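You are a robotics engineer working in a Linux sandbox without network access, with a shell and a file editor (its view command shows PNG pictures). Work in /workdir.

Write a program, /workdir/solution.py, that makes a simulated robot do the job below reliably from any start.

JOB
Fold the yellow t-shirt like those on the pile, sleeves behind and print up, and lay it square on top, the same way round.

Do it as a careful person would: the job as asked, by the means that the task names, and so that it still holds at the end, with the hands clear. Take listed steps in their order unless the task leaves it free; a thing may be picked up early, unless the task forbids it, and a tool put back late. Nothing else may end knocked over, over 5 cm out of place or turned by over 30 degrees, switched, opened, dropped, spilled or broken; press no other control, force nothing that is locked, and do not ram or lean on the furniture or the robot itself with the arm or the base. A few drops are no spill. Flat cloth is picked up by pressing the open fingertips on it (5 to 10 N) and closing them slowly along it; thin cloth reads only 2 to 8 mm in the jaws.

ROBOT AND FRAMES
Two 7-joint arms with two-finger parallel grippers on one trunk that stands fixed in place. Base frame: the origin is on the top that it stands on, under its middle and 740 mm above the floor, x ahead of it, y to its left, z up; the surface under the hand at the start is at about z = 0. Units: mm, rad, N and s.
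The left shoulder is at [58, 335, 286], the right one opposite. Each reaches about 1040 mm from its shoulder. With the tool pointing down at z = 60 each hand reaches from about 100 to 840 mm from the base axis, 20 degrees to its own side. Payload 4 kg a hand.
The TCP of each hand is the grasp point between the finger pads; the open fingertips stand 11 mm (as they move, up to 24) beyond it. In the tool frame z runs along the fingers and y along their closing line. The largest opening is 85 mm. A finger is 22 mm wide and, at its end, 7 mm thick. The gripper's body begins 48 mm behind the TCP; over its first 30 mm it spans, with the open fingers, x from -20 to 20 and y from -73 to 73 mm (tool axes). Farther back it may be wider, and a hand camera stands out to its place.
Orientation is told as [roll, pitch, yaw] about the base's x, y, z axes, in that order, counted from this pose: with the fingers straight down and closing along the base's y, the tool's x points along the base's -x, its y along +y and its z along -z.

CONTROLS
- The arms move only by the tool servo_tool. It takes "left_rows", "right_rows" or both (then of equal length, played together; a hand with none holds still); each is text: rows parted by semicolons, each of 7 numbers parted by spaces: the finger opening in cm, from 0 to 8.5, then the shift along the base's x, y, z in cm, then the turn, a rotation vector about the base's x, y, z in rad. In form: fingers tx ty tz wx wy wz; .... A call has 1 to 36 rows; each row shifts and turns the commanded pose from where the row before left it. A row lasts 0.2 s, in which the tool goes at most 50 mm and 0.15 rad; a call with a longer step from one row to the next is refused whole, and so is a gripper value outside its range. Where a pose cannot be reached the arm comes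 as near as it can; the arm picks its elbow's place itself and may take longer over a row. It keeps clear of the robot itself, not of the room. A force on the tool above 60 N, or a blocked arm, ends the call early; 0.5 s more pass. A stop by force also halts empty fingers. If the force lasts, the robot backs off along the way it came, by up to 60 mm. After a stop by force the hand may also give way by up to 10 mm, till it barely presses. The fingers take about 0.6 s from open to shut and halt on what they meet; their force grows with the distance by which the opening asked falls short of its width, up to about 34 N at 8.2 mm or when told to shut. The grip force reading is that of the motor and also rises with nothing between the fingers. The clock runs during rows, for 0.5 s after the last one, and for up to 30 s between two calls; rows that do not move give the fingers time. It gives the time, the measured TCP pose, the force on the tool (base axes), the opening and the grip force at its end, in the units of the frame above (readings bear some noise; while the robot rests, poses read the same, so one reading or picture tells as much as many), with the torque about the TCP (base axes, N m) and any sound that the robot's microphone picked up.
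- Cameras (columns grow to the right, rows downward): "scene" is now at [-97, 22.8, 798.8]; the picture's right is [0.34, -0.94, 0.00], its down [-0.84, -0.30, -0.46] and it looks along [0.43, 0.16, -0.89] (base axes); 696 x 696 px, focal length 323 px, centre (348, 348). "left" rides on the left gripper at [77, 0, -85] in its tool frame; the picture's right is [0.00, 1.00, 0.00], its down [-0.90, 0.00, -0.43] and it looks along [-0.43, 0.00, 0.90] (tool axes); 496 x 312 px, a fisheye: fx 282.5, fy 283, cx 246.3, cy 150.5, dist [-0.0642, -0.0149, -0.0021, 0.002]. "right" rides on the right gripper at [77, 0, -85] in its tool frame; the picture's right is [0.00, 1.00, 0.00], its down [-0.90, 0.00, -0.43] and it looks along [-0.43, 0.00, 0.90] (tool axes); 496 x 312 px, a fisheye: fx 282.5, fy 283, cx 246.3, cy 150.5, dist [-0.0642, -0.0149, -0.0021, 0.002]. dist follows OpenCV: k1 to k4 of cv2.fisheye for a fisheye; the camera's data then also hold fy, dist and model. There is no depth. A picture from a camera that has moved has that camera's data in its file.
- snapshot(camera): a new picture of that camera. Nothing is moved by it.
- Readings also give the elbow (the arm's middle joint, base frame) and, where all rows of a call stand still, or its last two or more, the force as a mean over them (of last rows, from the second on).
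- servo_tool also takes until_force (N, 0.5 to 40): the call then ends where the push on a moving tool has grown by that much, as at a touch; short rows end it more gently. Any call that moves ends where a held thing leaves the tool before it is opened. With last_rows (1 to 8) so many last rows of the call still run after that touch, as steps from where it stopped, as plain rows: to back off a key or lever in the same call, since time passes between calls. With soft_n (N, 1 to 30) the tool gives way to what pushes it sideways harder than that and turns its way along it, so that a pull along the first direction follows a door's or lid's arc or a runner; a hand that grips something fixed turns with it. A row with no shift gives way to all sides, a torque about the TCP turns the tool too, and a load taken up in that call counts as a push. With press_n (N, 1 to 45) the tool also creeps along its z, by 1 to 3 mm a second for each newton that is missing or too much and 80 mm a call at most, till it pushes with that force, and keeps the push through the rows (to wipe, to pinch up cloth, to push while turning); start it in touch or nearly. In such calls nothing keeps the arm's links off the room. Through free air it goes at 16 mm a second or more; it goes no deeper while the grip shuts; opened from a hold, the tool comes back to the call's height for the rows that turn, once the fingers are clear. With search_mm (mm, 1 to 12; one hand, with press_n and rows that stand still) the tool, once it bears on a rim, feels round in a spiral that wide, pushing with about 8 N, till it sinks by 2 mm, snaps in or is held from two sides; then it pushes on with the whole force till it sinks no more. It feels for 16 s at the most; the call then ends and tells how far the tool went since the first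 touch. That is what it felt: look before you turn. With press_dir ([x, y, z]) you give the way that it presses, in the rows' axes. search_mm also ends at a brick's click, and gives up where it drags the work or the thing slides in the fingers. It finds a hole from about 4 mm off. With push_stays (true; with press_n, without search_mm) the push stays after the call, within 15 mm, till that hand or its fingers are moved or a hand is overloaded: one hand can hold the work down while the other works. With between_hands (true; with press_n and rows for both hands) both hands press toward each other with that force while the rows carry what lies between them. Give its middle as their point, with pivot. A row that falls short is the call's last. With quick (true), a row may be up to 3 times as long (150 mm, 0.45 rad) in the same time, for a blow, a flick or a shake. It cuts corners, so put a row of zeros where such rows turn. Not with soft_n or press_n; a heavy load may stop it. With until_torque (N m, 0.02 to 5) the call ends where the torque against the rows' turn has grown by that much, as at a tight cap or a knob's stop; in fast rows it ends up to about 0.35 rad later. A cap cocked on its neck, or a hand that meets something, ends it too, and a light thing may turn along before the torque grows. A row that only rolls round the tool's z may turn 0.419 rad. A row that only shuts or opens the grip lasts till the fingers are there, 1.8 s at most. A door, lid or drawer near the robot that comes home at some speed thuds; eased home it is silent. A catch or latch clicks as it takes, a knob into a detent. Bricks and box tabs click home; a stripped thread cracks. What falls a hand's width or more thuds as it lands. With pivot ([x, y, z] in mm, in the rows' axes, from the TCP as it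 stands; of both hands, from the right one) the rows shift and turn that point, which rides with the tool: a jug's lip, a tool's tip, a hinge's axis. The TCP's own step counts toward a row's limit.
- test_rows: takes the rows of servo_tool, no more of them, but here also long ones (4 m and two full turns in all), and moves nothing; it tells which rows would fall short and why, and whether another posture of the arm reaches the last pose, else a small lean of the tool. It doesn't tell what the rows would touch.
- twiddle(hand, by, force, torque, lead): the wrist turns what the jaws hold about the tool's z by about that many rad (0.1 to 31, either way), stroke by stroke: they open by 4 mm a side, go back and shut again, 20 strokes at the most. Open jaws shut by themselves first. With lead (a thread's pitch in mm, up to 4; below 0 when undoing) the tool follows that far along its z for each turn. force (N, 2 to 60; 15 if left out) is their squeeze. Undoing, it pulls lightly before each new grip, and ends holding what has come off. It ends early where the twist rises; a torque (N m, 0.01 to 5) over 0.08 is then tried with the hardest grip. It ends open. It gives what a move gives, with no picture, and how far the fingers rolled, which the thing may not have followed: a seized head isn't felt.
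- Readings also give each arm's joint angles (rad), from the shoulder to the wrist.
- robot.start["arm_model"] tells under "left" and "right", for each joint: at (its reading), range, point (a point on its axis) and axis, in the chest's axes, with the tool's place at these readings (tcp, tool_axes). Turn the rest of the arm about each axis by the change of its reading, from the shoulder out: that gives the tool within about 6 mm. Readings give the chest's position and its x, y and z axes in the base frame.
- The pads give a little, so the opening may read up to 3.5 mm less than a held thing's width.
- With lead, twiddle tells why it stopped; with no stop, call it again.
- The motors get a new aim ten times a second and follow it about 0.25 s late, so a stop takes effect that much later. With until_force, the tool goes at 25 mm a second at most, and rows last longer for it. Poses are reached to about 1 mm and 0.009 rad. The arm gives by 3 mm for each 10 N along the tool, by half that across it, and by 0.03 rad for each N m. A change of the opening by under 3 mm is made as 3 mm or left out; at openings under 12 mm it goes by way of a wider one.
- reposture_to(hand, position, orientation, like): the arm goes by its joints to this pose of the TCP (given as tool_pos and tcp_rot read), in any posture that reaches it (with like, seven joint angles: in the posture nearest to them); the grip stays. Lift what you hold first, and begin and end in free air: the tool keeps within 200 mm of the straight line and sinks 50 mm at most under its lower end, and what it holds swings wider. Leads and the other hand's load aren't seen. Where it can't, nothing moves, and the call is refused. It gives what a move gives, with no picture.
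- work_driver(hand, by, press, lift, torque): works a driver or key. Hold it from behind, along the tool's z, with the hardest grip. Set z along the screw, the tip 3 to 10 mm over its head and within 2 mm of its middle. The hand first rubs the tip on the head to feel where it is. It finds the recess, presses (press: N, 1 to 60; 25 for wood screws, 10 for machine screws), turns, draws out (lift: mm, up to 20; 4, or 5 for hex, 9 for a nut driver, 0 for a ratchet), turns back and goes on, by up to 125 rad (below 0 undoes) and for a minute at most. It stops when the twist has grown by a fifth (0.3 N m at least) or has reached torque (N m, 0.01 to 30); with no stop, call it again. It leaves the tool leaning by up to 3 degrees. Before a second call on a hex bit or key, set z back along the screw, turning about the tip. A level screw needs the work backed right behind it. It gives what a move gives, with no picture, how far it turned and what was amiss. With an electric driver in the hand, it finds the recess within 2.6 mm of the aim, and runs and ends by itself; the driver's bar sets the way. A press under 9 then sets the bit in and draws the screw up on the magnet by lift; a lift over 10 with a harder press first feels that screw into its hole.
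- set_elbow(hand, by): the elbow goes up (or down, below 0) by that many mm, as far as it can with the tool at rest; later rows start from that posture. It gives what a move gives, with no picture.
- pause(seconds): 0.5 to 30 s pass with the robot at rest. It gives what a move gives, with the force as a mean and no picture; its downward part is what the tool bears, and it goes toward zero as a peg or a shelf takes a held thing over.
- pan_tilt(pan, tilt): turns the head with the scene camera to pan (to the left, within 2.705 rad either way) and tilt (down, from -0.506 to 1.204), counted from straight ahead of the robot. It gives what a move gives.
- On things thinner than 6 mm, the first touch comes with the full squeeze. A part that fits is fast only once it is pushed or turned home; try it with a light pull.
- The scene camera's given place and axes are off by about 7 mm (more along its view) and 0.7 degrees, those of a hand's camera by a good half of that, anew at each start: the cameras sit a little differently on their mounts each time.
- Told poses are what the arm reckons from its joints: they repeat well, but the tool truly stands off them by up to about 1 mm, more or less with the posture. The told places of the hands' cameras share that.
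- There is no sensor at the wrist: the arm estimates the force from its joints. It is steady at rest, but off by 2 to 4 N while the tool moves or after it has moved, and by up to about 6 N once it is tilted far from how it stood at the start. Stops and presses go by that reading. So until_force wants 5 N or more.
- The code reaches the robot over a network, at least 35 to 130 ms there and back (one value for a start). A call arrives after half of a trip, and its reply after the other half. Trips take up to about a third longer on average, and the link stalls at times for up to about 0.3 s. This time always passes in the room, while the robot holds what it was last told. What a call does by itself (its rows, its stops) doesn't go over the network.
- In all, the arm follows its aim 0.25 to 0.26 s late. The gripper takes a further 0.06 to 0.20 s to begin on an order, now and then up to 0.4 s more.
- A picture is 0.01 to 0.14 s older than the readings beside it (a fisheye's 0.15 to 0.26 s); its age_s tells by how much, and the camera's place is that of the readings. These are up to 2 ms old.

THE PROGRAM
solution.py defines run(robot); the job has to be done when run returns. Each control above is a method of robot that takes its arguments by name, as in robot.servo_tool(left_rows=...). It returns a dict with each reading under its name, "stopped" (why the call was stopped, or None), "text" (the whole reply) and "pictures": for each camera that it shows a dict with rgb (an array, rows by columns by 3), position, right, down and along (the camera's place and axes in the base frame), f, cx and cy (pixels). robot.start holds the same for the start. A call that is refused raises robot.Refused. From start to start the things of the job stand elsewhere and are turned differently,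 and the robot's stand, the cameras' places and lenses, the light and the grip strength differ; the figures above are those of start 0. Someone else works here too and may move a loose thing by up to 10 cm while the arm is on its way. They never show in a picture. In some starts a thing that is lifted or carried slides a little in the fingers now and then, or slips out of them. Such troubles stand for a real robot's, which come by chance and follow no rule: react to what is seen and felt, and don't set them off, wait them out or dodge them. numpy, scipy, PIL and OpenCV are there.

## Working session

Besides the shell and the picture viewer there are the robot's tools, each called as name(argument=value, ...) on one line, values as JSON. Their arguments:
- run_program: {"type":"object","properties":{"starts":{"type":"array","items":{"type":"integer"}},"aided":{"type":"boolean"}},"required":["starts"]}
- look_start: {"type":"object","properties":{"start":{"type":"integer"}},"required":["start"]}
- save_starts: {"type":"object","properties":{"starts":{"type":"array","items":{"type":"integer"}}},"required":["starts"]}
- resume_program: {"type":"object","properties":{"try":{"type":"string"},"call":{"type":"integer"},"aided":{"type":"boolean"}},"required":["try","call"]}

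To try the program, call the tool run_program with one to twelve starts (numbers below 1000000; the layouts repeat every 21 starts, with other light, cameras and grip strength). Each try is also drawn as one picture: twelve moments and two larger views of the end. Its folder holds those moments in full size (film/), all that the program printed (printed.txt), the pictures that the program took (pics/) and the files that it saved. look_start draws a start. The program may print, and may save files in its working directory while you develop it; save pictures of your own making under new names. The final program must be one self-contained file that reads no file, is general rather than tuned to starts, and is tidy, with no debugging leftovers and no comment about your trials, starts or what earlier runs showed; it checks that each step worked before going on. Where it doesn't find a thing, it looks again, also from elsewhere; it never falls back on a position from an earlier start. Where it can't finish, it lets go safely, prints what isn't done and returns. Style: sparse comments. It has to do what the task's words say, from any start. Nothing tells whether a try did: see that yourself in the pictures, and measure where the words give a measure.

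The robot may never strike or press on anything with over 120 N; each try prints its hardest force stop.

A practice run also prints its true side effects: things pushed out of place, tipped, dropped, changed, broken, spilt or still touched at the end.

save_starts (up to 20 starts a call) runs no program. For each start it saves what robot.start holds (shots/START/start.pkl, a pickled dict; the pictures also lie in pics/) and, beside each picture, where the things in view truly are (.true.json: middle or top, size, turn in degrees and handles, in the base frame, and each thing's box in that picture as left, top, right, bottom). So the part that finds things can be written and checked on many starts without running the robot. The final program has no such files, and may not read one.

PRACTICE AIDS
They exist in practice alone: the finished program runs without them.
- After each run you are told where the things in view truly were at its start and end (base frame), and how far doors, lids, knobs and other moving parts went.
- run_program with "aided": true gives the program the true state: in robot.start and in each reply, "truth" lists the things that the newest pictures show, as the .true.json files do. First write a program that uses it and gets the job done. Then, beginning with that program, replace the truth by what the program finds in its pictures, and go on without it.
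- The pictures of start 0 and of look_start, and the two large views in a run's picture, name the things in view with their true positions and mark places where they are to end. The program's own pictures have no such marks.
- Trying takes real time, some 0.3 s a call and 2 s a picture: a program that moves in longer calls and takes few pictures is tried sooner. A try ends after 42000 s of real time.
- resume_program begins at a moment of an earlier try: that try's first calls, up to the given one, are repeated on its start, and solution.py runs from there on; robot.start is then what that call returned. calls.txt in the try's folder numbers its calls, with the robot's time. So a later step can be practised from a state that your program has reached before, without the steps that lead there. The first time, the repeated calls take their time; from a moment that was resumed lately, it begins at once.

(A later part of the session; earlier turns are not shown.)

run_program(starts=[256,283,258,278,252,274,255,280,261,287,268,290], aided=true)

```text
start 256: the program ran to its end; ended at 542 s after 265 calls; force stops 0; side effects: none; picture: runs/026_start256/film.png
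truly, at the start (base frame, mm): yellow souvenir t-shirt middle [229.0, 63.0, 26.0], its own corners (two of the hem, then the upper outer ends) [[248.0, 59.0, 1.0], [206.0, 111.0, 1.0], [180.0, 144.0, 5.0], [305.0, -1.0, 1.0]], the middle of its top edge [213.0, 177.0, 1.0], 24% lying open; folded yellow t-shirt middle [258.0, -252.0, 31.0], turned -88.0 degrees; cord bracelet bundle middle [570.0, -310.0, 17.0], turned -84.0 degrees; folded yellow t-shirt middle [257.0, -260.0, 10.0], turned -91.0 degrees
truly, at the end (base frame, mm): yellow souvenir t-shirt middle [246.0, -258.0, 55.0], its own corners (two of the hem, then the upper outer ends) [[341.0, -212.0, 44.0], [327.0, -271.0, 52.0], [298.0, -238.0, 54.0], [263.0, -282.0, 59.0]], the middle of its top edge [359.0, -262.0, 43.0], 27% lying open; cord bracelet bundle middle [570.0, -470.0, 17.0], turned -98.0 degrees; cord bracelet bundle middle [570.0, -310.0, 17.0], turned -84.0 degrees; folded yellow t-shirt middle [258.0, -252.0, 31.0], turned -88.0 degrees; folded yellow t-shirt middle [257.0, -260.0, 10.0], turned -91.0 degrees

start 283: the program ran to its end; ended at 545 s after 252 calls; force stops 0; side effects: none; picture: runs/026_start283/film.png
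truly, at the start (base frame, mm): yellow souvenir t-shirt middle [235.0, 62.0, 26.0], its own corners (two of the hem, then the upper outer ends) [[252.0, 53.0, 1.0], [226.0, 115.0, 1.0], [209.0, 153.0, 5.0], [291.0, -19.0, 1.0]], the middle of its top edge [250.0, 176.0, 1.0], 24% lying open; cord bracelet bundle middle [570.0, -310.0, 17.0], turned -84.0 degrees; folded yellow t-shirt middle [261.0, -272.0, 31.0], turned -96.0 degrees; folded yellow t-shirt middle [259.0, -286.0, 10.0], turned -99.0 degrees; cord bracelet bundle middle [570.0, -470.0, 17.0], turned -98.0 degrees
truly, at the end (base frame, mm): yellow souvenir t-shirt middle [255.0, -271.0, 56.0], its own corners (two of the hem, then the upper outer ends) [[337.0, -232.0, 45.0], [328.0, -309.0, 46.0], [299.0, -299.0, 49.0], [293.0, -235.0, 52.0]], the middle of its top edge [375.0, -280.0, 43.0], 27% lying open; cord bracelet bundle middle [570.0, -470.0, 17.0], turned -98.0 degrees; cord bracelet bundle middle [570.0, -310.0, 17.0], turned -84.0 degrees; folded yellow t-shirt middle [261.0, -272.0, 31.0], turned -96.0 degrees; folded yellow t-shirt middle [259.0, -286.0, 10.0], turned -99.0 degrees

start 258: the program ran to its end; ended at 643 s after 288 calls; force stops 0; side effects: none; picture: runs/026_start258/film.png
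truly, at the start (base frame, mm): yellow souvenir t-shirt middle [186.0, -58.0, 26.0], its own corners (two of the hem, then the upper outer ends) [[169.0, -50.0, 1.0], [201.0, -109.0, 1.0], [221.0, -146.0, 5.0], [123.0, 18.0, 1.0]], the middle of its top edge [182.0, -173.0, 1.0], 24% lying open; folded yellow t-shirt middle [277.0, 283.0, 31.0], turned 111.0 degrees; folded yellow t-shirt middle [275.0, 290.0, 10.0], turned 109.0 degrees
truly, at the end (base frame, mm): yellow souvenir t-shirt middle [235.0, -188.0, 15.0], its own corners (two of the hem, then the upper outer ends) [[126.0, -254.0, 2.0], [204.0, 50.0, 10.0], [41.0, -183.0, 3.0], [418.0, -266.0, 21.0]], the middle of its top edge [287.0, -182.0, 21.0], 35% lying open; folded yellow t-shirt middle [277.0, 283.0, 31.0], turned 111.0 degrees; folded yellow t-shirt middle [275.0, 290.0, 10.0], turned 109.0 degrees
The shirt is not folded and on the pile: dev time limit

start 278: the program ran to its end; ended at 651 s after 290 calls; force stops 0; side effects: none; picture: runs/026_start278/film.png
truly, at the start (base frame, mm): yellow souvenir t-shirt middle [183.0, -29.0, 26.0], its own corners (two of the hem, then the upper outer ends) [[166.0, -19.0, 1.0], [190.0, -82.0, 1.0], [206.0, -121.0, 5.0], [129.0, 54.0, 1.0]], the middle of its top edge [164.0, -142.0, 1.0], 24% lying open; folded yellow t-shirt middle [302.0, 247.0, 31.0], turned 99.0 degrees; folded yellow t-shirt middle [300.0, 249.0, 10.0], turned 97.0 degrees
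truly, at the end (base frame, mm): yellow souvenir t-shirt middle [320.0, 254.0, 55.0], its own corners (two of the hem, then the upper outer ends) [[232.0, 228.0, 54.0], [211.0, 309.0, 51.0], [292.0, 315.0, 52.0], [276.0, 259.0, 58.0]], the middle of its top edge [209.0, 244.0, 43.0], 26% lying open; folded yellow t-shirt middle [302.0, 247.0, 31.0], turned 99.0 degrees; folded yellow t-shirt middle [300.0, 249.0, 10.0], turned 97.0 degrees

start 252: the program ran to its end; ended at 631 s after 338 calls; force stops 0; side effects: none; picture: runs/026_start252/film.png
truly, at the start (base frame, mm): yellow souvenir t-shirt middle [248.0, 100.0, 26.0], its own corners (two of the hem, then the upper outer ends) [[232.0, 111.0, 1.0], [252.0, 47.0, 1.0], [264.0, 7.0, 5.0], [201.0, 187.0, 1.0]], the middle of its top edge [221.0, -11.0, 1.0], 24% lying open; folded yellow t-shirt middle [257.0, 441.0, 31.0], turned 99.0 degrees; folded yellow t-shirt middle [254.0, 444.0, 10.0], turned 96.0 degrees
truly, at the end (base frame, mm): yellow souvenir t-shirt middle [283.0, 445.0, 54.0], its own corners (two of the hem, then the upper outer ends) [[228.0, 413.0, 43.0], [217.0, 462.0, 47.0], [267.0, 493.0, 50.0], [245.0, 400.0, 54.0]], the middle of its top edge [155.0, 424.0, 43.0], 29% lying open; folded yellow t-shirt middle [257.0, 441.0, 31.0], turned 99.0 degrees; folded yellow t-shirt middle [254.0, 444.0, 10.0], turned 96.0 degrees

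start 274: the program ran to its end; ended at 418 s after 208 calls; force stops 0; side effects: none; picture: runs/026_start274/film.png
truly, at the start (base frame, mm): yellow souvenir t-shirt middle [273.0, 201.0, 26.0], its own corners (two of the hem, then the upper outer ends) [[288.0, 189.0, 1.0], [271.0, 254.0, 1.0], [259.0, 294.0, 5.0], [317.0, 112.0, 1.0]], the middle of its top edge [303.0, 312.0, 1.0], 23% lying open; folded yellow t-shirt middle [255.0, -113.0, 31.0], turned -118.0 degrees; folded yellow t-shirt middle [248.0, -115.0, 10.0], turned -121.0 degrees; cord bracelet bundle middle [570.0, -110.0, 17.0], turned -84.0 degrees
truly, at the end (base frame, mm): yellow souvenir t-shirt middle [233.0, -101.0, 54.0], its own corners (two of the hem, then the upper outer ends) [[346.0, -116.0, 49.0], [308.0, -181.0, 45.0], [264.0, -110.0, 60.0], [233.0, -154.0, 55.0]], the middle of its top edge [323.0, -157.0, 46.0], 26% lying open; cord bracelet bundle middle [570.0, -270.0, 17.0], turned -98.0 degrees; cord bracelet bundle middle [570.0, -110.0, 17.0], turned -84.0 degrees; folded yellow t-shirt middle [255.0, -113.0, 31.0], turned -118.0 degrees; folded yellow t-shirt middle [248.0, -115.0, 10.0], turned -121.0 degrees

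start 255: the program ran to its end; ended at 512 s after 241 calls; force stops 0; side effects: none; picture: runs/026_start255/film.png
truly, at the start (base frame, mm): yellow souvenir t-shirt middle [179.0, -191.0, 26.0], its own corners (two of the hem, then the upper outer ends) [[195.0, -181.0, 1.0], [129.0, -171.0, 1.0], [87.0, -165.0, 5.0], [278.0, -186.0, 1.0]], the middle of its top edge [89.0, -118.0, 1.0], 24% lying open; folded yellow t-shirt middle [412.0, -424.0, 31.0], turned -18.0 degrees; folded yellow t-shirt middle [421.0, -430.0, 10.0], turned -21.0 degrees
truly, at the end (base frame, mm): yellow souvenir t-shirt middle [425.0, -442.0, 53.0], its own corners (two of the hem, then the upper outer ends) [[411.0, -338.0, 45.0], [542.0, -401.0, 3.0], [464.0, -402.0, 48.0], [386.0, -424.0, 57.0]], the middle of its top edge [446.0, -338.0, 43.0], 29% lying open; folded yellow t-shirt middle [412.0, -424.0, 31.0], turned -18.0 degrees; folded yellow t-shirt middle [421.0, -430.0, 10.0], turned -21.0 degrees

start 280: the program ran to its end; ended at 632 s after 262 calls; force stops 0; side effects: none; picture: runs/026_start280/film.png
truly, at the start (base frame, mm): yellow souvenir t-shirt middle [268.0, 259.0, 26.0], its own corners (two of the hem, then the upper outer ends) [[284.0, 249.0, 1.0], [262.0, 312.0, 1.0], [248.0, 352.0, 5.0], [318.0, 174.0, 1.0]], the middle of its top edge [291.0, 371.0, 1.0], 24% lying open; folded yellow t-shirt middle [249.0, -75.0, 31.0], turned -108.0 degrees; folded yellow t-shirt middle [245.0, -81.0, 10.0], turned -110.0 degrees; cord bracelet bundle middle [570.0, -110.0, 17.0], turned -84.0 degrees; cord bracelet bundle middle [570.0, -270.0, 17.0], turned -98.0 degrees
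truly, at the end (base frame, mm): yellow souvenir t-shirt middle [270.0, 329.0, 12.0], its own corners (two of the hem, then the upper outer ends) [[353.0, 155.0, 8.0], [73.0, 178.0, 2.0], [398.0, 277.0, 6.0], [276.0, 518.0, 21.0]], the middle of its top edge [284.0, 499.0, 25.0], 48% lying open; cord bracelet bundle middle [570.0, -270.0, 17.0], turned -98.0 degrees; cord bracelet bundle middle [570.0, -110.0, 17.0], turned -84.0 degrees; folded yellow t-shirt middle [249.0, -75.0, 31.0], turned -108.0 degrees; folded yellow t-shirt middle [245.0, -81.0, 10.0], turned -110.0 degrees
The shirt is not folded and on the pile: dev time limit

start 261: the program ran to its end; ended at 633 s after 313 calls; force stops 0; side effects: none; picture: runs/026_start261/film.png
truly, at the start (base frame, mm): yellow souvenir t-shirt middle [283.0, 100.0, 26.0], its own corners (two of the hem, then the upper outer ends) [[302.0, 97.0, 1.0], [257.0, 146.0, 1.0], [228.0, 177.0, 5.0], [363.0, 41.0, 1.0]], the middle of its top edge [260.0, 212.0, 1.0], 24% lying open; folded yellow t-shirt middle [255.0, -142.0, 31.0], turned -107.0 degrees; folded yellow t-shirt middle [250.0, -150.0, 10.0], turned -109.0 degrees; cord bracelet bundle middle [570.0, -210.0, 17.0], turned -84.0 degrees
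truly, at the end (base frame, mm): yellow souvenir t-shirt middle [252.0, -135.0, 55.0], its own corners (two of the hem, then the upper outer ends) [[346.0, -98.0, 44.0], [327.0, -195.0, 44.0], [303.0, -152.0, 56.0], [302.0, -161.0, 71.0]], the middle of its top edge [360.0, -172.0, 43.0], 27% lying open; cord bracelet bundle middle [570.0, -370.0, 17.0], turned -98.0 degrees; cord bracelet bundle middle [570.0, -210.0, 17.0], turned -84.0 degrees; folded yellow t-shirt middle [255.0, -142.0, 31.0], turned -107.0 degrees; folded yellow t-shirt middle [250.0, -150.0, 10.0], turned -109.0 degrees

start 287: the program ran to its end; ended at 597 s after 271 calls; force stops 0; side effects: none; picture: runs/026_start287/film.png
truly, at the start (base frame, mm): yellow souvenir t-shirt middle [255.0, 95.0, 26.0], its own corners (two of the hem, then the upper outer ends) [[240.0, 107.0, 1.0], [252.0, 41.0, 1.0], [260.0, 0.0, 5.0], [218.0, 186.0, 1.0]], the middle of its top edge [215.0, -13.0, 1.0], 24% lying open; folded yellow t-shirt middle [296.0, 380.0, 31.0], turned 75.0 degrees; folded yellow t-shirt middle [300.0, 388.0, 10.0], turned 72.0 degrees
truly, at the end (base frame, mm): yellow souvenir t-shirt middle [305.0, -167.0, 4.0], its own corners (two of the hem, then the upper outer ends) [[178.0, 70.0, 2.0], [32.0, -200.0, 11.0], [294.0, -366.0, 1.0], [508.0, -14.0, 11.0]], the middle of its top edge [481.0, -266.0, 2.0], 95% lying open; folded yellow t-shirt middle [296.0, 380.0, 31.0], turned 75.0 degrees; folded yellow t-shirt middle [300.0, 388.0, 10.0], turned 72.0 degrees
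The shirt is not folded and on the pile: dev time limit

start 268: the program ran to its end; ended at 648 s after 262 calls; force stops 0; side effects: none; picture: runs/026_start268/film.png
truly, at the start (base frame, mm): yellow souvenir t-shirt middle [228.0, 211.0, 26.0], its own corners (two of the hem, then the upper outer ends) [[242.0, 198.0, 1.0], [233.0, 264.0, 1.0], [227.0, 306.0, 5.0], [260.0, 118.0, 1.0]], the middle of its top edge [273.0, 317.0, 1.0], 24% lying open; cord bracelet bundle middle [520.0, -160.0, 17.0], turned -84.0 degrees; folded yellow t-shirt middle [177.0, -148.0, 31.0], turned -88.0 degrees; folded yellow t-shirt middle [176.0, -156.0, 10.0], turned -91.0 degrees
truly, at the end (base frame, mm): yellow souvenir t-shirt middle [283.0, 158.0, 4.0], its own corners (two of the hem, then the upper outer ends) [[553.0, 114.0, 12.0], [341.0, -108.0, 10.0], [60.0, 124.0, 18.0], [300.0, 372.0, 12.0]], the middle of its top edge [140.0, 297.0, 2.0], 94% lying open; cord bracelet bundle middle [520.0, -320.0, 17.0], turned -98.0 degrees; cord bracelet bundle middle [520.0, -160.0, 17.0], turned -84.0 degrees; folded yellow t-shirt middle [177.0, -148.0, 31.0], turned -88.0 degrees; folded yellow t-shirt middle [176.0, -156.0, 10.0], turned -91.0 degrees
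The shirt is not folded and on the pile: dev time limit

start 290: the program ran to its end; ended at 432 s after 239 calls; force stops 0; side effects: none; picture: runs/026_start290/film.png
truly, at the start (base frame, mm): yellow souvenir t-shirt middle [257.0, 118.0, 26.0], its own corners (two of the hem, then the upper outer ends) [[238.0, 121.0, 1.0], [283.0, 72.0, 1.0], [312.0, 41.0, 5.0], [177.0, 176.0, 1.0]], the middle of its top edge [281.0, 6.0, 1.0], 24% lying open; folded yellow t-shirt middle [286.0, 404.0, 31.0], turned 106.0 degrees; folded yellow t-shirt middle [283.0, 408.0, 10.0], turned 104.0 degrees
truly, at the end (base frame, mm): yellow souvenir t-shirt middle [308.0, 412.0, 55.0], its own corners (two of the hem, then the upper outer ends) [[242.0, 382.0, 45.0], [208.0, 419.0, 47.0], [263.0, 396.0, 57.0], [261.0, 386.0, 62.0]], the middle of its top edge [195.0, 383.0, 43.0], 26% lying open; folded yellow t-shirt middle [286.0, 404.0, 31.0], turned 106.0 degrees; folded yellow t-shirt middle [283.0, 408.0, 10.0], turned 104.0 degrees
```

```bash
cd /workdir && python3 dev/sum.py 026 900; for d in runs/026_*; do echo $d; grep -E 'RESULT|SLIDE|fault' $d/log.txt | grep -v 'test:' | cut -c1-260; done
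```

```text
252 #02t0 #03T10 #04H1 #05H1 #06H1 #07H4 #08H1 #09[24/49]|F2 #10F2 #11G2 #12S10  R:13_end fault 1.38 SLIDE R:14_end fault 1.10 SLIDE R:15_end fault 1.10 P R:16_end fault 1.22  t 631.4 real 4100
255 #02t1 #03T1 #04H2 #05H4 #06[49/48]H4 #07[55/56]|F2 #08F4 #09G8 #10S19  R:11_end fault 1.23 SLIDE R:12_end fault 1.16 SLIDE R:13_end fault 1.28 P R:14_end fault 1.15  t 512.0 real 3839
256 #02t0 #03T2 #04T1 #05H2 #06H10 #07[15/37]|F1 #08F1 #09G5 #10S11  R:11_end fault 0.87 SLIDE R:12_end fault 0.60 SLIDE R:13_end fault 0.60 P R:14_end fault 0.66  t 542.0 real 3922
258 #02t0 #03T2 eee<the pinch came up empty>#04T2 #05H3 #06H17 #07H10 e#08T4 #09T4 #10t0 eee<the pinch came up empty>#11T3 e#12T6 eee<the pinch came up empty>#13T2 e#14T1 <dev time limit> t 640.3 real 4365
261 #02t0 #03T0 #04T1 #05H11 #06H10 #07H2 e#08T2 #09H9 #10H8 #11[15/37]|F0 #12F2 #13G3 #14S7  R:15_end fault 1.01 SLIDE R:16_end fault 1.21 SLIDE R:17_end fault 0.72 P R:18_end fault 0.72  t 630.8 real 4398
268 #02t0 #03T1 #04T2 #05H6 #06H10 #07H6 #08T3 e#09H9 #10H2 #11T2 #12H3 #13H10 #14H3 e<dev time limit> t 645.2 real 4268
274 #02t0 #03T1 e#04H8 #05[17/40]|F3 #06F1 #07G8 #08S4  R:09_end fault 1.09 SLIDE R:10_end fault 1.11 SLIDE R:11_end fault 1.20 P R:12_end fault 1.12  t 415.8 real 3226
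278 #02t0 #03T2 #04H8 #05H9 #06T11 ee#07H9 e#08H10 #09[29/49]|F2 #10F1 e#11G4 #12S8  R:13_end fault 1.11 SLIDE R:14_end fault 1.13 SLIDE R:15_end fault 1.06 P R:16_end fault 0.98  t 650.7 real 4520
280 #02t0 e#03T1 #04T1 #05H5 #06H9 #07H12 #08H5 e#09[33/41]|F8 #10F6 #11<the sides did not fold to the pile>#12T15 e#13T3 #14T1 ee#15T1 e<dev time limit> t 629.6 real 4359
283 #02t0 #03T4 #04T1 #05H2 #06H4 #07[18/36]|F0 #08F3 #09G2 #10S8  R:11_end fault 1.01 SLIDE R:12_end fault 0.84 SLIDE R:13_end fault 1.35 P R:14_end fault 1.36  t 545.4 real 3912
287 #02t0 #03T1 ee#04H2 #05H10 #06H5 #07[16/39]|F4 #08F1 #09<the sides did not fold to the pile>#10T8 #11T0 e#12H3 #13H2 #14T0 #15H2 <dev time limit> t 591.5 real 4246
290 #02t0 #03T2 e#04H1 #05[16/38]|F1 #06F7 #07G4 #08S4  R:09_end fault 0.62 SLIDE R:10_end fault 0.60 SLIDE R:11_end fault 1.10 P R:12_end fault 0.97  t 432.0 real 3351
runs/026_start252
== RESULT 13_end fault 1.38 [ 8.7 14.4] -7.0 box [[-92, 89], [81, 102], [85, -113], [-80, -124]] own [[22, 32], [-27, 35], [-50, -18], [38, 17]] neck [4, 105] top 79.0
== SLIDE [ 5.  44.1] -8.0 -10.0 7.0 force 6
== RESULT 14_end fault 1.10 [5.9 9.3] -0.4 box [[-92, 89], [78, 101], [76, -122], [-79, -125]] own [[22, 32], [-27, 35], [-50, -18], [38, 17]] neck [3, 104] top 80.0
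== SLIDE [ 5.6 39.3] 12.0 12.0 -5.7 force 2.5
== RESULT 15_end fault 1.10 [5.2 9.8] -0.4 box [[-92, 89], [78, 101], [76, -122], [-79, -125]] own [[22, 32], [-27, 35], [-50, -18], [38, 17]] neck [3, 104] top 80.0
== RESULT 16_end fault 1.22 [ 5.7 11.9] -3.0 box [[-95, 89], [79, 102], [84, -114], [-79, -125]] own [[23, 33], [-27, 36], [-50, -18], [39, 18]] neck [1, 103] top 76.0
runs/026_start255
== RESULT 11_end fault 1.23 [-14.1   5.2] 0.7 box [[-115, 84], [79, 87], [64, -114], [-96, -100]] own [[26, 79], [-117, 62], [-44, 36], [26, -7]] neck [-9, 93] top 82.0
== SLIDE [-13.8  35.2] 14.0 -8.0 -2.9 force 6
== RESULT 12_end fault 1.16 [-10.4   4. ] 0.5 box [[-111, 85], [80, 87], [65, -117], [-96, -100]] own [[27, 80], [-117, 62], [-43, 36], [26, -7]] neck [-6, 95] top 82.0
== SLIDE [-10.1  34. ] -12.0 12.0 5.7 force 2.5
== RESULT 13_end fault 1.28 [-12.  -0.] 0.5 box [[-111, 85], [80, 87], [65, -116], [-96, -100]] own [[27, 80], [-117, 62], [-43, 36], [26, -7]] neck [-6, 95] top 82.0
== RESULT 14_end fault 1.15 [-9.2  3.2] 0.7 box [[-112, 85], [81, 84], [65, -118], [-96, -104]] own [[28, 81], [-117, 62], [-43, 37], [25, -8]] neck [-6, 92] top 78.0
runs/026_start256
== RESULT 11_end fault 0.87 [-11.    9.1] -3.7 box [[-103, 89], [73, 100], [73, -101], [-82, -106]] own [[37, 85], [-23, 66], [9, 41], [-34, 8]] neck [-18, 100] top 81.0
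== SLIDE [-13.  39.] 13.0 -8.0 3.7 force 6
== RESULT 12_end fault 0.60 [-8.5  6.3] -1.8 box [[-96, 91], [79, 96], [77, -100], [-81, -104]] own [[39, 84], [-18, 67], [15, 39], [-33, 7]] neck [-10, 99] top 80.0
== SLIDE [-9.5 36.3] -12.0 12.0 -5.7 force 2.5
== RESULT 13_end fault 0.60 [-7.3  7.6] -2.0 box [[-96, 91], [79, 96], [77, -100], [-81, -104]] own [[39, 84], [-18, 67], [15, 39], [-33, 7]] neck [-10, 99] top 80.0
== RESULT 14_end fault 0.66 [-9.   8.6] -2.5 box [[-102, 91], [77, 97], [75, -101], [-82, -106]] own [[37, 84], [-21, 68], [13, 40], [-30, 4]] neck [-14, 101] top 77.0
runs/026_start258
runs/026_start261
== RESULT 15_end fault 1.01 [ 5.9 10.8] 6.8 box [[102, 92], [82, -105], [-76, -97], [-64, 108]] own [[68, 72], [-31, 87], [4, 47], [-2, 51]] neck [4, 108] top 86.0
== SLIDE [ 9.5 40.6] -9.0 -8.0 -6.8 force 6
== RESULT 16_end fault 1.21 [ 1.6 11.5] 11.8 box [[96, 97], [81, -103], [-76, -97], [-80, 94]] own [[68, 73], [-31, 87], [3, 47], [-6, 49]] neck [-3, 109] top 86.0
== SLIDE [ 7.7 40.9] 12.0 12.0 5.7 force 2.5
== RESULT 17_end fault 0.72 [ 1.1 15.8] 1.8 box [[100, 96], [81, -103], [-76, -97], [-74, 101]] own [[68, 73], [-30, 87], [3, 47], [-5, 51]] neck [1, 109] top 86.0
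== RESULT 18_end fault 0.72 [ 2.1 16.1] -1.7 box [[101, 96], [80, -104], [-79, -96], [-81, 92]] own [[69, 74], [-30, 84], [4, 49], [-4, 51]] neck [2, 109] top 78.0
runs/026_start268
runs/026_start274
== RESULT 09_end fault 1.09 [ -5.  -17.8] -1.0 box [[97, 67], [81, -113], [-83, -113], [-83, 79]] own [[45, 74], [-31, 78], [14, 7], [-42, 1]] neck [-3, 83] top 77.0
== SLIDE [-5.5 12.2] 8.0 22.0 2.9 force 2.5
== RESULT 10_end fault 1.11 [ -3.9 -18.2] 1.7 box [[97, 67], [81, -113], [-83, -113], [-83, 79]] own [[45, 74], [-31, 78], [14, 7], [-42, 1]] neck [-3, 83] top 77.0
== SLIDE [-3.1 11.7] -12.0 -12.0 -5.7 force 6
== RESULT 11_end fault 1.20 [ -7.8 -19.9] -2.0 box [[97, 62], [81, -112], [-84, -115], [-84, 80]] own [[36, 81], [-32, 78], [4, 1], [-46, -1]] neck [-8, 79] top 80.0
== RESULT 12_end fault 1.12 [ -8.  -18.4] -1.7 box [[93, 66], [82, -113], [-84, -116], [-84, 79]] own [[40, 82], [-35, 79], [7, 7], [-47, 0]] neck [-7, 81] top 73.0
runs/026_start278
== RESULT 13_end fault 1.11 [ 7.3 -0. ] -7.9 box [[-109, 60], [74, 91], [93, -101], [-70, -112]] own [[7, 77], [-78, 78], [-70, 1], [-24, 28]] neck [-15, 95] top 82.0
== SLIDE [ 3.2 29.7] -8.0 8.0 7.9 force 2.5
== RESULT 14_end fault 1.13 [ 6.8 -1.2] -7.7 box [[-109, 60], [74, 91], [93, -101], [-70, -111]] own [[7, 77], [-78, 78], [-70, 1], [-23, 28]] neck [-15, 95] top 82.0
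== SLIDE [ 2.8 28.5] 12.0 -12.0 -5.7 force 6
== RESULT 15_end fault 1.06 [14.5 -5.8] -9.7 box [[-93, 72], [76, 87], [95, -105], [-70, -116]] own [[10, 72], [-76, 78], [-69, 1], [-19, 22]] neck [-13, 90] top 85.0
== RESULT 16_end fault 0.98 [13.  -6.2] -8.0 box [[-94, 72], [77, 87], [95, -105], [-71, -118]] own [[8, 72], [-75, 80], [-69, -1], [-16, 24]] neck [-12, 92] top 83.0
runs/026_start280
runs/026_start283
== RESULT 11_end fault 1.01 [-6.3 20.7] -0.3 box [[85, 103], [84, -104], [-81, -94], [-85, 107]] own [[44, 66], [-29, 65], [-23, 38], [40, 30]] neck [2, 107] top 84.0
== SLIDE [-6.4 50.7] 8.0 -17.0 2.9 force 2.5
== RESULT 12_end fault 0.84 [-5. 20.] 1.4 box [[85, 103], [84, -104], [-81, -94], [-83, 108]] own [[46, 67], [-28, 65], [-23, 38], [40, 30]] neck [4, 106] top 85.0
== SLIDE [-4.3 50. ] -12.0 12.0 -5.7 force 6
== RESULT 13_end fault 1.35 [-8.8 23. ] 6.6 box [[84, 105], [83, -102], [-81, -93], [-87, 110]] own [[45, 68], [-29, 67], [-23, 39], [39, 30]] neck [2, 111] top 84.0
== RESULT 14_end fault 1.36 [-4.8 23.1] 6.2 box [[87, 104], [83, -102], [-82, -94], [-84, 111]] own [[48, 71], [-30, 71], [-23, 41], [40, 28]] neck [4, 114] top 81.0
runs/026_start287
runs/026_start290
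== RESULT 09_end fault 0.62 [-5.9 -4.8] -2.4 box [[-85, 83], [60, 90], [77, -120], [-79, -115]] own [[11, 46], [-35, 68], [-1, 24], [12, 25]] neck [-7, 87] top 87.0
== SLIDE [-7.2 25.1] 8.0 9.0 2.9 force 2.5
== RESULT 10_end fault 0.60 [-0.6 -1.5] -1.1 box [[-80, 86], [67, 94], [77, -119], [-79, -110]] own [[12, 48], [-34, 69], [1, 27], [16, 30]] neck [-1, 92] top 84.0
== SLIDE [-1.2 28.5] -12.0 -12.0 -5.7 force 6
== RESULT 11_end fault 1.10 [-3.8 -5.1] 0.0 box [[-82, 85], [64, 90], [77, -120], [-79, -113]] own [[9, 48], [-36, 70], [-1, 28], [12, 28]] neck [-4, 88] top 83.0
== RESULT 12_end fault 0.97 [-3.3 -4.3] -1.1 box [[-84, 83], [64, 93], [85, -112], [-81, -114]] own [[9, 48], [-36, 71], [1, 24], [10, 29]] neck [-5, 93] top 78.0
```

```bash
cd /workdir && cat src/e_job.py
```

```text
# ---------------------------------------------------------------- the job

ROUNDS, TIME_ALLOWED = 70, 2700.0


class Job:
    def __init__(self, robot):
        self.arms = Arms(robot)
        self.scenes = [self.arms.picture("scene", robot.start)]
        self.scene_shift = np.zeros(3)
        self.room = Room(self.scenes)
        self.arms.settle_in(self.room)
        self.layout = self.spot_cost = self.planned_for = self.laid_at = None
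        self.random = np.random.default_rng(0)
        self.hem_tries = self.rumpled_lays = self.toss_tries = self.take_off_tries = self.stack_tries = 0
        self.fair_cost, self.two_handed = np.inf, True
        self.last_held = []

    # ------------------------------------------------------------ looking

    def scene(self):
        picture = self.arms.picture("scene")
        return dict(picture, position=picture["position"] + self.scene_shift)

    def viewpoints(self, points, lacking, need, height, taken):
        """Hand poses that show the most of these points, best first."""
        options = []
        aim = points.mean(0)
        for hand in HANDS:
            x, y, turn, lean = grid(np.arange(-280, 281, 70), np.arange(-280, 281, 70),
                                    np.arange(-1.2, 1.3, 0.6), np.arange(-0.25, 1, 0.25)).T
            tips = aim + np.c_[x, y]
            out = azimuth(hand, tips)
            poses = np.c_[lifted(tips, height - 115), out + turn, way(out) * lean[:, None], np.full(len(x), 85)]
            balls = arm_balls(hand, poses)
            waiting = arm_balls(OTHER[hand], self.arms.home[OTHER[hand]])
            cost = self.room.pose_cost(hand, poses, balls) + clash_cost(balls, waiting, BALL_RADII + 25)
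            poses, cost = poses[cost < 3], cost[cost < 3]
            axes, mount = np.stack(tool_axes(poses), 1)[:, None], self.arms.mount[hand]
            camera = dict(mount, **{name: mount[name] @ axes for name in ("right", "down", "along")},
                          position=poses[:, None, :3] + mount["position"] @ axes)
            spots = lifted(points, 10)
            shown = sharpness(camera, spots) * in_sight(camera, *project(camera, spots))
            gain = ((shown > need * 1.1) + 0.4 * np.minimum(shown / need, 1.6)) @ lacking / lacking.sum()
            score = gain - 0.04 * cost - 0.05 * np.abs(poses[:, 3] - azimuth(hand, poses))
            for earlier_hand, earlier in taken:
                score -= 0.25 / len(taken) * (np.minimum(np.abs(poses[:, 3] - earlier[3]), 1)
                                              if earlier_hand == hand else 1.2)
                score -= (earlier_hand == hand) * (norm(poses[:, :2] - earlier[:2]) < 50)
            options += [(score[i], hand, poses[i]) for i in np.argsort(-score)[:3]]
        return [option[1:] for option in sorted(options, key=lambda option: -option[0])]

    def survey(self, wanted, z, height, most=5):
        """A top view in which the hands' cameras show the places that wanted(view) asks for."""
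        view = TopView(self.room.low, self.room.high, z, 1.25)
        view.on_felt = self.room.beyond_edge(view.xy).max(-1) < -4

        def add(camera, weight):
            fresh = view.add(camera, weight)
            if self.room.pile is not None:
                foot, eye = self.room.pile_outline(9), camera["position"]
                top = eye[:2] + (foot - eye[:2]) * (eye[2] - z) / (eye[2] - self.room.pile_top)
                view.behind_pile[fresh] = view.hull([*foot, *top])[fresh]

        self.arms.go_home()
        add(self.scene(), 0.2)
        need, taken = 170 / height, []
        while len(taken) < most:
            points = wanted(view)
            points = points[::1 + len(points) // 320]
            quality = view.read(view.quality, points)
            lacking = (quality < need * 0.9) + 3 * (quality < 0.01)
            if lacking.mean() < 0.03:
                break
            for hand, goal in self.viewpoints(points[lacking > 0], lacking[lacking > 0], need, height, taken):
                if taken and taken[-1][0] != hand:
                    self.arms.go_home()
                if not self.arms.move({hand: goal}, 20):
                    break
            else:
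                break
            taken.append((hand, goal))
            add(self.arms.picture(hand), 1)
        self.arms.go_home()
        return view

    def table_points(self, view):
        points = view.xy[::32, ::32].reshape(-1, 2)
        return points[self.room.beyond_edge(points).max(-1) < 0]

    def shirt_mask(self, view):
        cloth = opened(view.garments() & ~view.behind_pile, 4 / view.step)
        parts = pieces(cloth & (self.room.beyond_edge(view.xy).max(-1) < 60), 5000 / view.step ** 2)
        return ndimage.binary_fill_holes(parts[0]) if parts else None

    def see_shirt(self, height, z=4.0):
        def wanted(view):
            mask = self.shirt_mask(view)
            if mask is None:
                return self.table_points(view)
            gap = np.where(view.behind_pile, np.inf, view.distance(mask))
            points = np.vstack([view.xy[::14, ::14][np.abs(gap[::14, ::14]) < 20], view.xy[::50, ::50][gap[::50, ::50] < 0]])
            posts = np.array([MAST[0, :2], *(shoulder[:2] for shoulder in SHOULDER.values())])
            return points[norm(points[:, None] - posts).min(1) > 72]

        view = self.survey(wanted, z, height, 4)
        mask = self.shirt_mask(view)
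        if mask is None:
            raise Setback("the shirt is not in sight")
        return Cloth(view, mask)

    def see_pile(self):
        """Finds the pile, or finds it anew in case it was moved."""
        known = self.room.pile

        def packs(view):
            return [pack for pack in find_packs(view) if pack[0] > 0.3
                    and (known is None or norm(pack[1].origin - known.origin) < 160)]

        def wanted(view):
            frame = next((pack[1] for pack in packs(view)), known)
            if frame is None:
                yellow = view.grown(view.yellow(), 40)[::16, ::16]
                return np.vstack([view.xy[::16, ::16][yellow], self.table_points(view)[::3]])
            return frame.world(grid(np.arange(-105, 106, 30), np.arange(-90, 161, 25)))

        view = self.survey(wanted, 2 * PACK_HEIGHT, 370, 3 if known else 6)
        found = packs(view)
        if found:
            self.room.note_pile(found[0][1], 2 * PACK_HEIGHT)
        return view if found else None

    def watch_pile(self):
        """Looks closely at the pile unless the scene camera shows it where it was."""
        place = self.room.pile.origin
        view = TopView(place - 260, place + 260, self.room.pile_top, 2)
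        view.add(self.scene())
        if not any(norm(frame.origin - place) < 14 for _, frame, _ in find_packs(view)):
            self.see_pile()

    def take_bearings(self):
        """Finds the pile, and charts the room again with the scene camera set right by the hands' cameras."""
        close = self.see_pile() or self.see_pile()
        if close is None:
            raise Stuck("no pile of folded shirts is in sight")
        self.scenes.append(self.scene())
        far = TopView(self.room.low, self.room.high, close.z, close.step)
        for picture in self.scenes:
            far.add(picture)
        weight = ((close.quality > 0.2) & (far.quality > 0))[::2, ::2].astype(np.float32)
        near_yellow, far_yellow = (view.yellow()[::2, ::2].astype(np.float32) * 2 - 1 for view in (close, far))
        fits = cv2.matchTemplate(far_yellow * (far.quality > 0)[::2, ::2], (near_yellow * weight)[16:-16, 16:-16], cv2.TM_CCORR)
        self.scene_shift[:2] = (16 - np.array(cv2.minMaxLoc(fits)[3])) * 2 * close.step
        room = Room([dict(picture, position=picture["position"] + self.scene_shift) for picture in self.scenes])
        room.note_pile(self.room.pile, self.room.pile_top)
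        self.room = room
        self.arms.settle_in(room)

    # ------------------------------------------------------------ spreading

    def times_held(self, place):
        """How many times running the cloth at this place has been taken up with two hands."""
        return max((times for where, times in self.last_held if norm(place - where) < 70), default=0)

    def act(self, groups, good=12.0, pace=1.0):
        """Carries out the best errand of the first group that has one within reach."""
        self.arms.go_home()
        for errands in groups:
            plan = choose_plan(self.arms, errands, good)
            if plan:
                self.last_held = [(route[-5][:2], self.times_held(grip.at) + 1 if len(plan.errand) == 2 else 0.1)
                                  for grip, route in plan.errand.values()]
                return carry_out(self.arms, plan, pace)
        raise Setback("the hands cannot get at the shirt")

    def lay_options(self, grips, length, future, sides=None):
        """Ways to lift the cloth by these grips and draw it out, as (cost, grips by hand, sides, spot)."""
        options = []
        half = norm(grips[0].at - grips[-1].at) / 2
        for hands in itertools.permutations(HANDS, len(grips)):
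            held = dict(zip(hands, grips))
            pick = (self.layout.pair_cost(held["left"].at, held["right"].at) if len(grips) == 2
                    else self.layout.hand_cost(hands[0], grips[0].at))
            for signs in [sides] if sides else [(1, -1), (-1, 1)][:len(grips)]:
                placed = dict(zip(hands, signs))
                cost = pick + future + self.layout.lay_cost(placed, half, length)
                options += [(cost[i], held, placed, self.layout.spots[i]) for i in self.layout.best_spots(cost, 3)]
        return sorted(options, key=lambda option: option[0])[:6]

    @staticmethod
    def hauls(centre, options, length):
        for cost, held, sides, spot in options:
            if cost < 150:
                bar = np.mean([grip.at for grip in held.values()], 0)
                yield cost, haul_errand(held, sides, (bar + centre) / 2, spot, length)

    def both_ways(self, a, b):
        """Cost for places that are to be pinched next, with either hand at either of them."""
        ways = self.layout.either_way([a], [b])
        return self.layout.pinch_cost(a, b) + ways.min(0) + 0.6 * np.minimum(ways.max(0), 15)

    def tosses(self, cloth):
        """Groups of errands that open the shirt up by two of its corners, or else by one; fresh corners come first."""
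        layout, f, rim = self.layout, self.layout.spots, cloth.rim
        self.toss_tries += 1
        grips = {i: Grip(rim[i], cloth.out[i], 26) for i in cloth.corners}
        merit = {i: cloth.slimness(i, 120) - 0.002 * layout.pinch_cost(grip.at)
                 + self.random.normal() * 0.04 * np.clip(self.toss_tries - 3, 0, 6) for i, grip in grips.items()}
        held = {i: self.times_held(rim[i]) for i in grips}
        tip = {i: merit[i] + cloth.slimness(i, 60) for i in grips if held[i] < 2}
        pairs = [(norm(rim[a] - rim[b]) / 125 + tip[a] + tip[b], a, b) for a, b in itertools.combinations(tip, 2)
                 if norm(rim[a] - rim[b]) > 300 and not (held[a] and held[b]) and self.toss_tries % 6]
        for _, a, b in sorted(pairs, reverse=True)[:3]:
            half = norm(rim[a] - rim[b]) / 2
            future = (layout.cloth_cost(f, [(half, -25), (165, 320), (-165, 320), (-half, -25)])
                      + self.both_ways(f(-140, 285), f(140, 285)) + layout.fall_cost(f(0, 150)))
            yield self.hauls(cloth.centre, self.lay_options([grips[a], grips[b]], 340, future), 340)
        ranked = sorted(grips, key=lambda i: 0.5 * (held[i] > 0) - merit[i] - norm(rim[i] - cloth.centre) / 600)
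        roomiest = cloth.points[np.argmin(layout.pinch_cost(cloth.points) + cloth.view.read(cloth.gap, cloth.points) / 9)]
        for grip in [grips[i] for i in ranked[:5]] + [Grip(roomiest + (14, 0), (1, 0), strictness=0.3)]:
            yield self.draw_outs(cloth.centre, grip)

    def draw_outs(self, centre, grip):
        """Errands that lift the shirt by one hand and lay it out long."""
        layout, f = self.layout, self.layout.spots
        future = (layout.cloth_cost(f, [(35, -30), (115, 260), (70, 450), (-70, 450), (-115, 260), (-35, -30)])
                  + layout.pinch_cost(f(0, -10), f(0, 430)) + layout.fall_cost(f(0, 0), f(60, 250), f(-60, 250))
                  + sum(layout.either_way([f(0, 0)], [f(u, 410)]).min(0) for u in (-50, 50)))
        return self.hauls(centre, self.lay_options([grip], 450, future), 450)

    def hem_lays(self, cloth, hem, width):
        """Groups of errands that lay the shirt flat and face down for folding, or else let the hands change sides."""
        layout, f = self.layout, self.layout.spots
        grips = [Grip(hem(u, cloth.reach(hem, u=u, side=-1)), -hem.v, 26, strictness=4)
                 for u in np.array([1, -1]) * (width / 2 - HEM_HOLD)]
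        half = norm(grips[0].at - grips[1].at) / 2
        again = self.both_ways(f(-half, 0), f(half, 0))
        future = self.spot_cost - self.spot_cost.min() + 0.3 * again
        options = self.lay_options(grips, HEM_HANG, future, (-1, 1) if cloth.face_up else (1, -1))
        self.hem_tries += 1
        if options[0][0] < 1.3 * (future + layout.hem_lay_cost()).min() + 12 * self.hem_tries:
            yield self.hauls(cloth.centre, options, HEM_HANG)
        future = layout.cloth_cost(f, OUTLINE - (0, 20)) + 2 * again
        yield self.hauls(cloth.centre, self.lay_options(grips, HEM_HANG, future), HEM_HANG)

    def spread(self, cloth):
        """The shirt's frame if it is ready for folding; else takes a step toward that."""
        hem = cloth.hem()
        frame = hem and cloth.flat_frame(*hem, 1.7)
        if frame and not cloth.face_up and cloth.flat_frame(*hem, max(1, 0.6 + 0.2 * self.hem_tries)):
            if self.rehearse(cloth, frame, self.fair_cost) < self.fair_cost:
                self.hem_tries = self.rumpled_lays = self.toss_tries = 0
                return frame
            self.spot_cost = self.spot_cost + 12 * self.layout.near(Frame(frame(0, 20), frame.angle), 50)
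            self.fair_cost += 8
        self.rumpled_lays = 0 if frame else self.rumpled_lays + (self.hem_tries > 0)
        if hem and self.rumpled_lays < 2:
            return self.act(itertools.chain(self.hem_lays(cloth, *hem), self.tosses(cloth)))
        self.hem_tries = self.rumpled_lays = 0
        return self.act(self.tosses(cloth))

    # ------------------------------------------------------------ folding

    def folds(self, moves, z):
        """Errands that take each (grip, end) over with one hand."""
        errands = []
        for hands in itertools.permutations(HANDS):
            errand = {hand: (grip, fold_route(grip, end, z)) for hand, (grip, end) in zip(hands, moves)}
            errands.append((self.layout.pair_cost(errand["left"][0].at, errand["right"][0].at), errand))
        return sorted(errands, key=lambda errand: errand[0])

    def side_folds(self, cloth, frame, side, further=0.0):
        low = cloth.reach(frame, u=side * 135, side=-1) + 20 + further
        hem, sleeve = (side * cloth.reach(frame, v=v, side=side) for v in (low, 305))
        # A tucked sleeve pays out on the way, and drawing it a little toward the hem brings the shoulder in.
        sleeve_line = SLEEVE_LINE + np.clip(0.2 * (sleeve - 205), -5, 4)
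        moves, depth = [], 28 + further
        for u, v, line, down in ((hem, low, HEM_LINE, 0), (sleeve, 305, sleeve_line, 9)):
            grip = Grip(frame(side * u, v), frame.u * side, depth, strictness=4)
            moves.append((grip, frame(side * (2 * line - u + depth), v - down)))
        return self.folds(moves, 10)

    def half_folds(self, cloth, frame, further=0.0):
        across = cloth.sides(frame, [45])[:, 0] + np.array([1, -1]) * (14 + further)
        hem = cloth.lower_edge(frame, across + (8, -8))
        return self.folds([(Grip(frame(u, v), -frame.v, 33, strictness=8, tilt=0.06),
                            frame(u - across.mean(), HEM_GOAL + hem.mean() - v)) for u, v in zip(across, hem)], 16)

    def stackings(self, packet, frame, further=0.0):
        """Errands that take the packet by its fold, turn it over and draw it onto the pile."""
        layout, pile, top = self.layout, self.room.pile, self.room.pile_top
        fold = packet.lower_edge(frame, (-50, 0, 50)).mean()
        target = Frame(pile(0, PACK_HOLD + further + (fold - HALF_FOLD) / 2), pile.angle)

        def grip(u):
            edge = np.clip(packet.reach(frame, u=u, side=-1), fold - 10, fold + 10)
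            return Grip(frame(u, edge - 3), -frame.v, fold + further + 35 - edge, strictness=10, tilt=0.12, bulk=4.4)

        def haul(grips, sides, **options):
            return haul_errand(grips, sides, frame(0, 390), target, LENGTH - 6 - fold - further, top, 5, 26, **options)

        errands = []
        if self.two_handed:
            for hands, half in itertools.product(itertools.permutations(HANDS), CORNER_U + np.array([0, 8, -7])):
                grips, sides = dict(zip(hands, (grip(-half), grip(half)))), dict(zip(hands, (1, -1)))
                cost = (layout.pair_cost(*(frame(-sides[hand] * CORNER_U, fold + 28) for hand in HANDS))
                        + layout.pair_cost(*(target(sides[hand] * CORNER_U, 0) for hand in HANDS)))
                errands.append((cost + abs(half - CORNER_U) / 3, haul(grips, sides, firm=5)))
        else:
            turn = wrap(pile.angle - frame.angle - np.pi)
            for hand, angle in itertools.product(HANDS, (turn, turn - np.sign(turn) * 2 * np.pi)):
                cost = layout.hand_cost(hand, frame(0, fold)) + layout.hand_cost(hand, target.origin) + angle ** 2
                errands.append((cost, haul({hand: grip(0)}, {}, firm=8, turn=angle)))
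        errands.sort(key=lambda errand: errand[0])
        return [errand for errand in errands if errand[0] < errands[0][0] + 15]

    def rehearse(self, cloth, frame, limit):
        """The cost of all that is to follow with the shirt lying here; endless if it is over the limit."""
        def strip(low):
            corners = [(-HEM_LINE - 3, low), (HEM_LINE + 3, low), (SLEEVE_LINE + 3, 420), (-SLEEVE_LINE - 3, 420)]
            return Cloth(cloth.view, cloth.view.polygon(frame.world(corners)))

        cost = self.layout.place_cost(frame)
        for errands in (self.half_folds(strip(0), frame), self.stackings(strip(HALF_FOLD), frame),
                        self.side_folds(cloth, frame, -1), self.side_folds(cloth, frame, 1)):
            plan = choose_plan(self.arms, errands, 7, min(limit - cost, 150))
            if plan is None:
                return np.inf
            cost += plan.cost
        return cost

    def choose_spots(self):
        """Rehearses the folding at the likeliest spots, and notes what it costs at each."""
        self.arms.go_home()
        self.planned_for, self.layout = self.room.pile, Layout(self.room)
        layout, view = self.layout, TopView(self.room.low, self.room.high, 0, 1.25)
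        frames, laying = Frame(layout.spots(0, -20), layout.spots.angle), layout.hem_lay_cost()
        for self.two_handed in (True, False)[int(layout.pile_cost().min() > 60):]:
            rough = laying + layout.place_cost(frames) + layout.folding_cost(frames, self.two_handed)
            self.spot_cost = np.full(len(rough), np.inf)
            for i in layout.best_spots(rough, 14, 90):
                shirt = Cloth(view, view.polygon(frames[i].world(OUTLINE)))
                self.spot_cost[i] = self.rehearse(shirt, frames[i], self.spot_cost.min() + 15)
            self.fair_cost = 1.2 * self.spot_cost.min() + 18
            if self.fair_cost < np.inf:
                return
        raise Stuck("there is no room to fold it within reach of the pile")

    @staticmethod
    def check_crease(cloth, frame, side):
        heights = np.arange(40, 390, 40)
        misses = side * cloth.sides(frame, heights)[int(side > 0)] - np.interp(heights, (20, 305), (HEM_LINE, SLEEVE_LINE))
        if np.sort(np.abs(misses))[-2] > 17:
            raise Setback("a side did not fold straight")

    @staticmethod
    def check_strip(cloth, frame):
        heights = np.arange(40, 390, 40)
        low, high = cloth.sides(frame, heights)
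        misses = high - low - 2 * np.interp(heights, (20, 305), (HEM_LINE, SLEEVE_LINE))
        if np.sort(np.abs(misses))[-2] > 34 or not 163 < np.median((high - low)[heights > HALF_FOLD]) < 204:
            raise Setback("the sides did not fold to the pile's width")

    def insist(self, errands, cloth, *args, pace=1.0):
        """Carries out a step of the folding; after a miss it looks again and reaches further into the cloth."""
        for further in (0, 5, 10):
            try:
                return self.act([errands(cloth, *args, further)], 5, pace)
            except Miss:
                cloth = self.see_shirt(450)
        raise Setback("the fingers get no hold of the shirt")

    def fold(self, cloth, frame):
        """Folds the sides and then the lower half onto the back; returns the packet and its frame."""
        self.insist(self.side_folds, cloth, frame, -1)
        cloth = self.see_shirt(450)
        frame, _ = cloth.fit(frame, outline_marks(SLEEVE_LINE, HALF_WIDTH))
        self.check_crease(cloth, frame, -1)
        self.insist(self.side_folds, cloth, frame, 1)
        cloth = self.see_shirt(450)
        frame = cloth.strip_frame(frame)
        self.check_strip(cloth, frame)
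        self.insist(self.half_folds, cloth, frame)
        packet = self.see_shirt(400, 10)
        if np.abs(packet.lower_edge(frame, (-50, 0, 50)) - HALF_FOLD).max() > 24:
            raise Setback("the lower half did not fold straight")
        return packet, frame

    # ------------------------------------------------------------ stacking

    def fault(self, before):
        """By what share of the allowance the shirt on the pile misses being neat; notes where it lies."""
        pile = self.room.pile
        around = pile.world(grid(np.arange(-120, 121, 30), np.arange(-100, 171, 30)))
        view = self.survey(lambda _: around, self.room.pile_top + 20, 380, 3)
        packs = [pack for pack in find_packs(view) if norm(pack[1].origin - pile.origin) < 120]
        if not packs:
            return np.inf
        _, rough, print_width = packs[0]
        neck = find_neck(view, Frame(rough.origin, pile.angle))
        own = self.laid_at = Frame(rough.origin, heading(neck - rough.origin))
        rim = Cloth(view, view.footprint(own.origin)).rim
        beyond_pile = own.local(rim[before.read(before.distance(before.footprint(pile.origin)), rim) > 6])
        return max((np.abs(beyond_pile - (0, 30)) - (PACK_HALF_WIDTH, 114)).max(initial=0) / 17,
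                   self.room.pile_gap(rim).max() / 22,
                   (np.abs(pile.local(own.origin) - (0, 4)) / (17, 20)).max(),
                   (np.abs(pile.local(neck) - PACK_OUTLINE[-1]) / 22).max(),
                   abs(wrap(own.angle - pile.angle)) / 0.17,
                   (2 * PRINT_RADIUS - print_width) / 10)

    def pat(self):
        """Presses the shirt on the pile smooth with open fingertips."""
        arms, pile = self.arms, self.room.pile
        spots = pile.world([(-42, -30), (42, -30), (42, 30), (-42, 30), (-42, 90), (42, 90)])
        hand = min(HANDS, key=lambda hand: self.layout.hand_cost(hand, spots).sum())
        turns, leans = np.meshgrid(np.arange(-1.6, 1.7, 0.4), np.flatnonzero(norm(LEANS) < 0.45))
        for xy in spots:
            poses = np.array([pose(xy, self.room.pile_top + 20, azimuth(hand, xy) + turn, 45, lean)
                              for turn, lean in zip(turns.flat, LEANS[leans.flat])])
            balls = arm_balls(hand, poses)
            cost = self.room.pose_cost(hand, poses, balls) + clash_cost(balls, arms.balls(OTHER[hand]))
            cost += 3 * norm(poses[:, 4:6]) + 0.3 * np.abs(turns.flat)
            low = poses[cost.argmin()]
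            high = low + np.eye(7)[2] * 55
            if cost.min() < 8 and not arms.move({hand: high}, 20):
                if not arms.follow({hand: low[None]}, slack=20):
                    arms.play({hand: [[4.5, 0, 0, 0, 0, 0, 0]] * 5}, press_n=12, press_dir=[0, 0, -1])
                arms.follow({hand: high[None]})

    def stack(self, packet, frame):
        """Lays the packet on the pile; returns how far it is from neat."""
        before = self.see_pile() or self.see_pile()
        if before is None:
            raise Setback("the pile is not in sight")
        self.laid_at, self.take_off_tries = self.room.pile, 0
        self.insist(self.stackings, packet, frame, pace=0.55)
        fault = self.fault(before)
        if fault > 1.35:
            return fault
        self.pat()
        return self.fault(before)

    def take_off(self):
        """Takes the shirt from the pile back to the table."""
        place, self.laid_at = self.laid_at, None
        spots = np.roll([(55, 80), (-55, 80), (0, 40), (55, -20), (-55, -20)], -self.take_off_tries, 0)
        grips = [Grip(place(u, v + 26), place.v, 26, self.room.pile_top, 0.3, bulk=1.2) for u, v in spots]
        self.take_off_tries += 1
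        try:
            self.act(self.draw_outs(self.room.pile(0, 36), grip) for grip in grips)
        except Setback:
            self.laid_at = place if self.take_off_tries < 4 else None
            raise

    def step(self):
        """Looks at the shirt and takes the job on from how it lies; returns whether it is done."""
        self.watch_pile()
        if self.laid_at is None and (self.planned_for is None or norm(self.planned_for.origin - self.room.pile.origin) > 35):
            self.choose_spots()
        try:
            cloth = self.see_shirt(420)
        except Setback:
            if self.laid_at is not None:
                return self.take_off()
            try:
                cloth = self.see_shirt(520)
            except Setback as lost:
                raise Stuck(str(lost)) from None
        self.laid_at = None
        frame = self.spread(cloth)
        if frame is None:
            return False
        if self.stack(*self.fold(cloth, frame)) < 1 + 0.1 * min(self.stack_tries, 3):
            return True
        self.stack_tries += 1
        if self.time_left() < 650:
            raise Stuck("it lies on the pile, but not neatly")
        return self.take_off()

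    def time_left(self):
        return TIME_ALLOWED - self.arms.reading["time"]

    def do(self):
        self.take_bearings()
        trouble = "the shirt would not lie flat"
        for _ in range(ROUNDS):
            try:
                if self.step():
                    return
            except (Setback, ValueError, IndexError, cv2.error, self.arms.robot.Refused) as setback:
                trouble = str(setback)
                self.arms.let_go()
            if self.time_left() < 0:
                break
        raise Stuck(trouble)


def run(robot):
    job = None
    try:
        job = Job(robot)
        job.do()
    except (Stuck, robot.Refused) as reason:
        if job is not None:
            with contextlib.suppress(robot.Refused):
                job.arms.let_go()
        print(f"The shirt is not folded and on the pile: {reason}")
```

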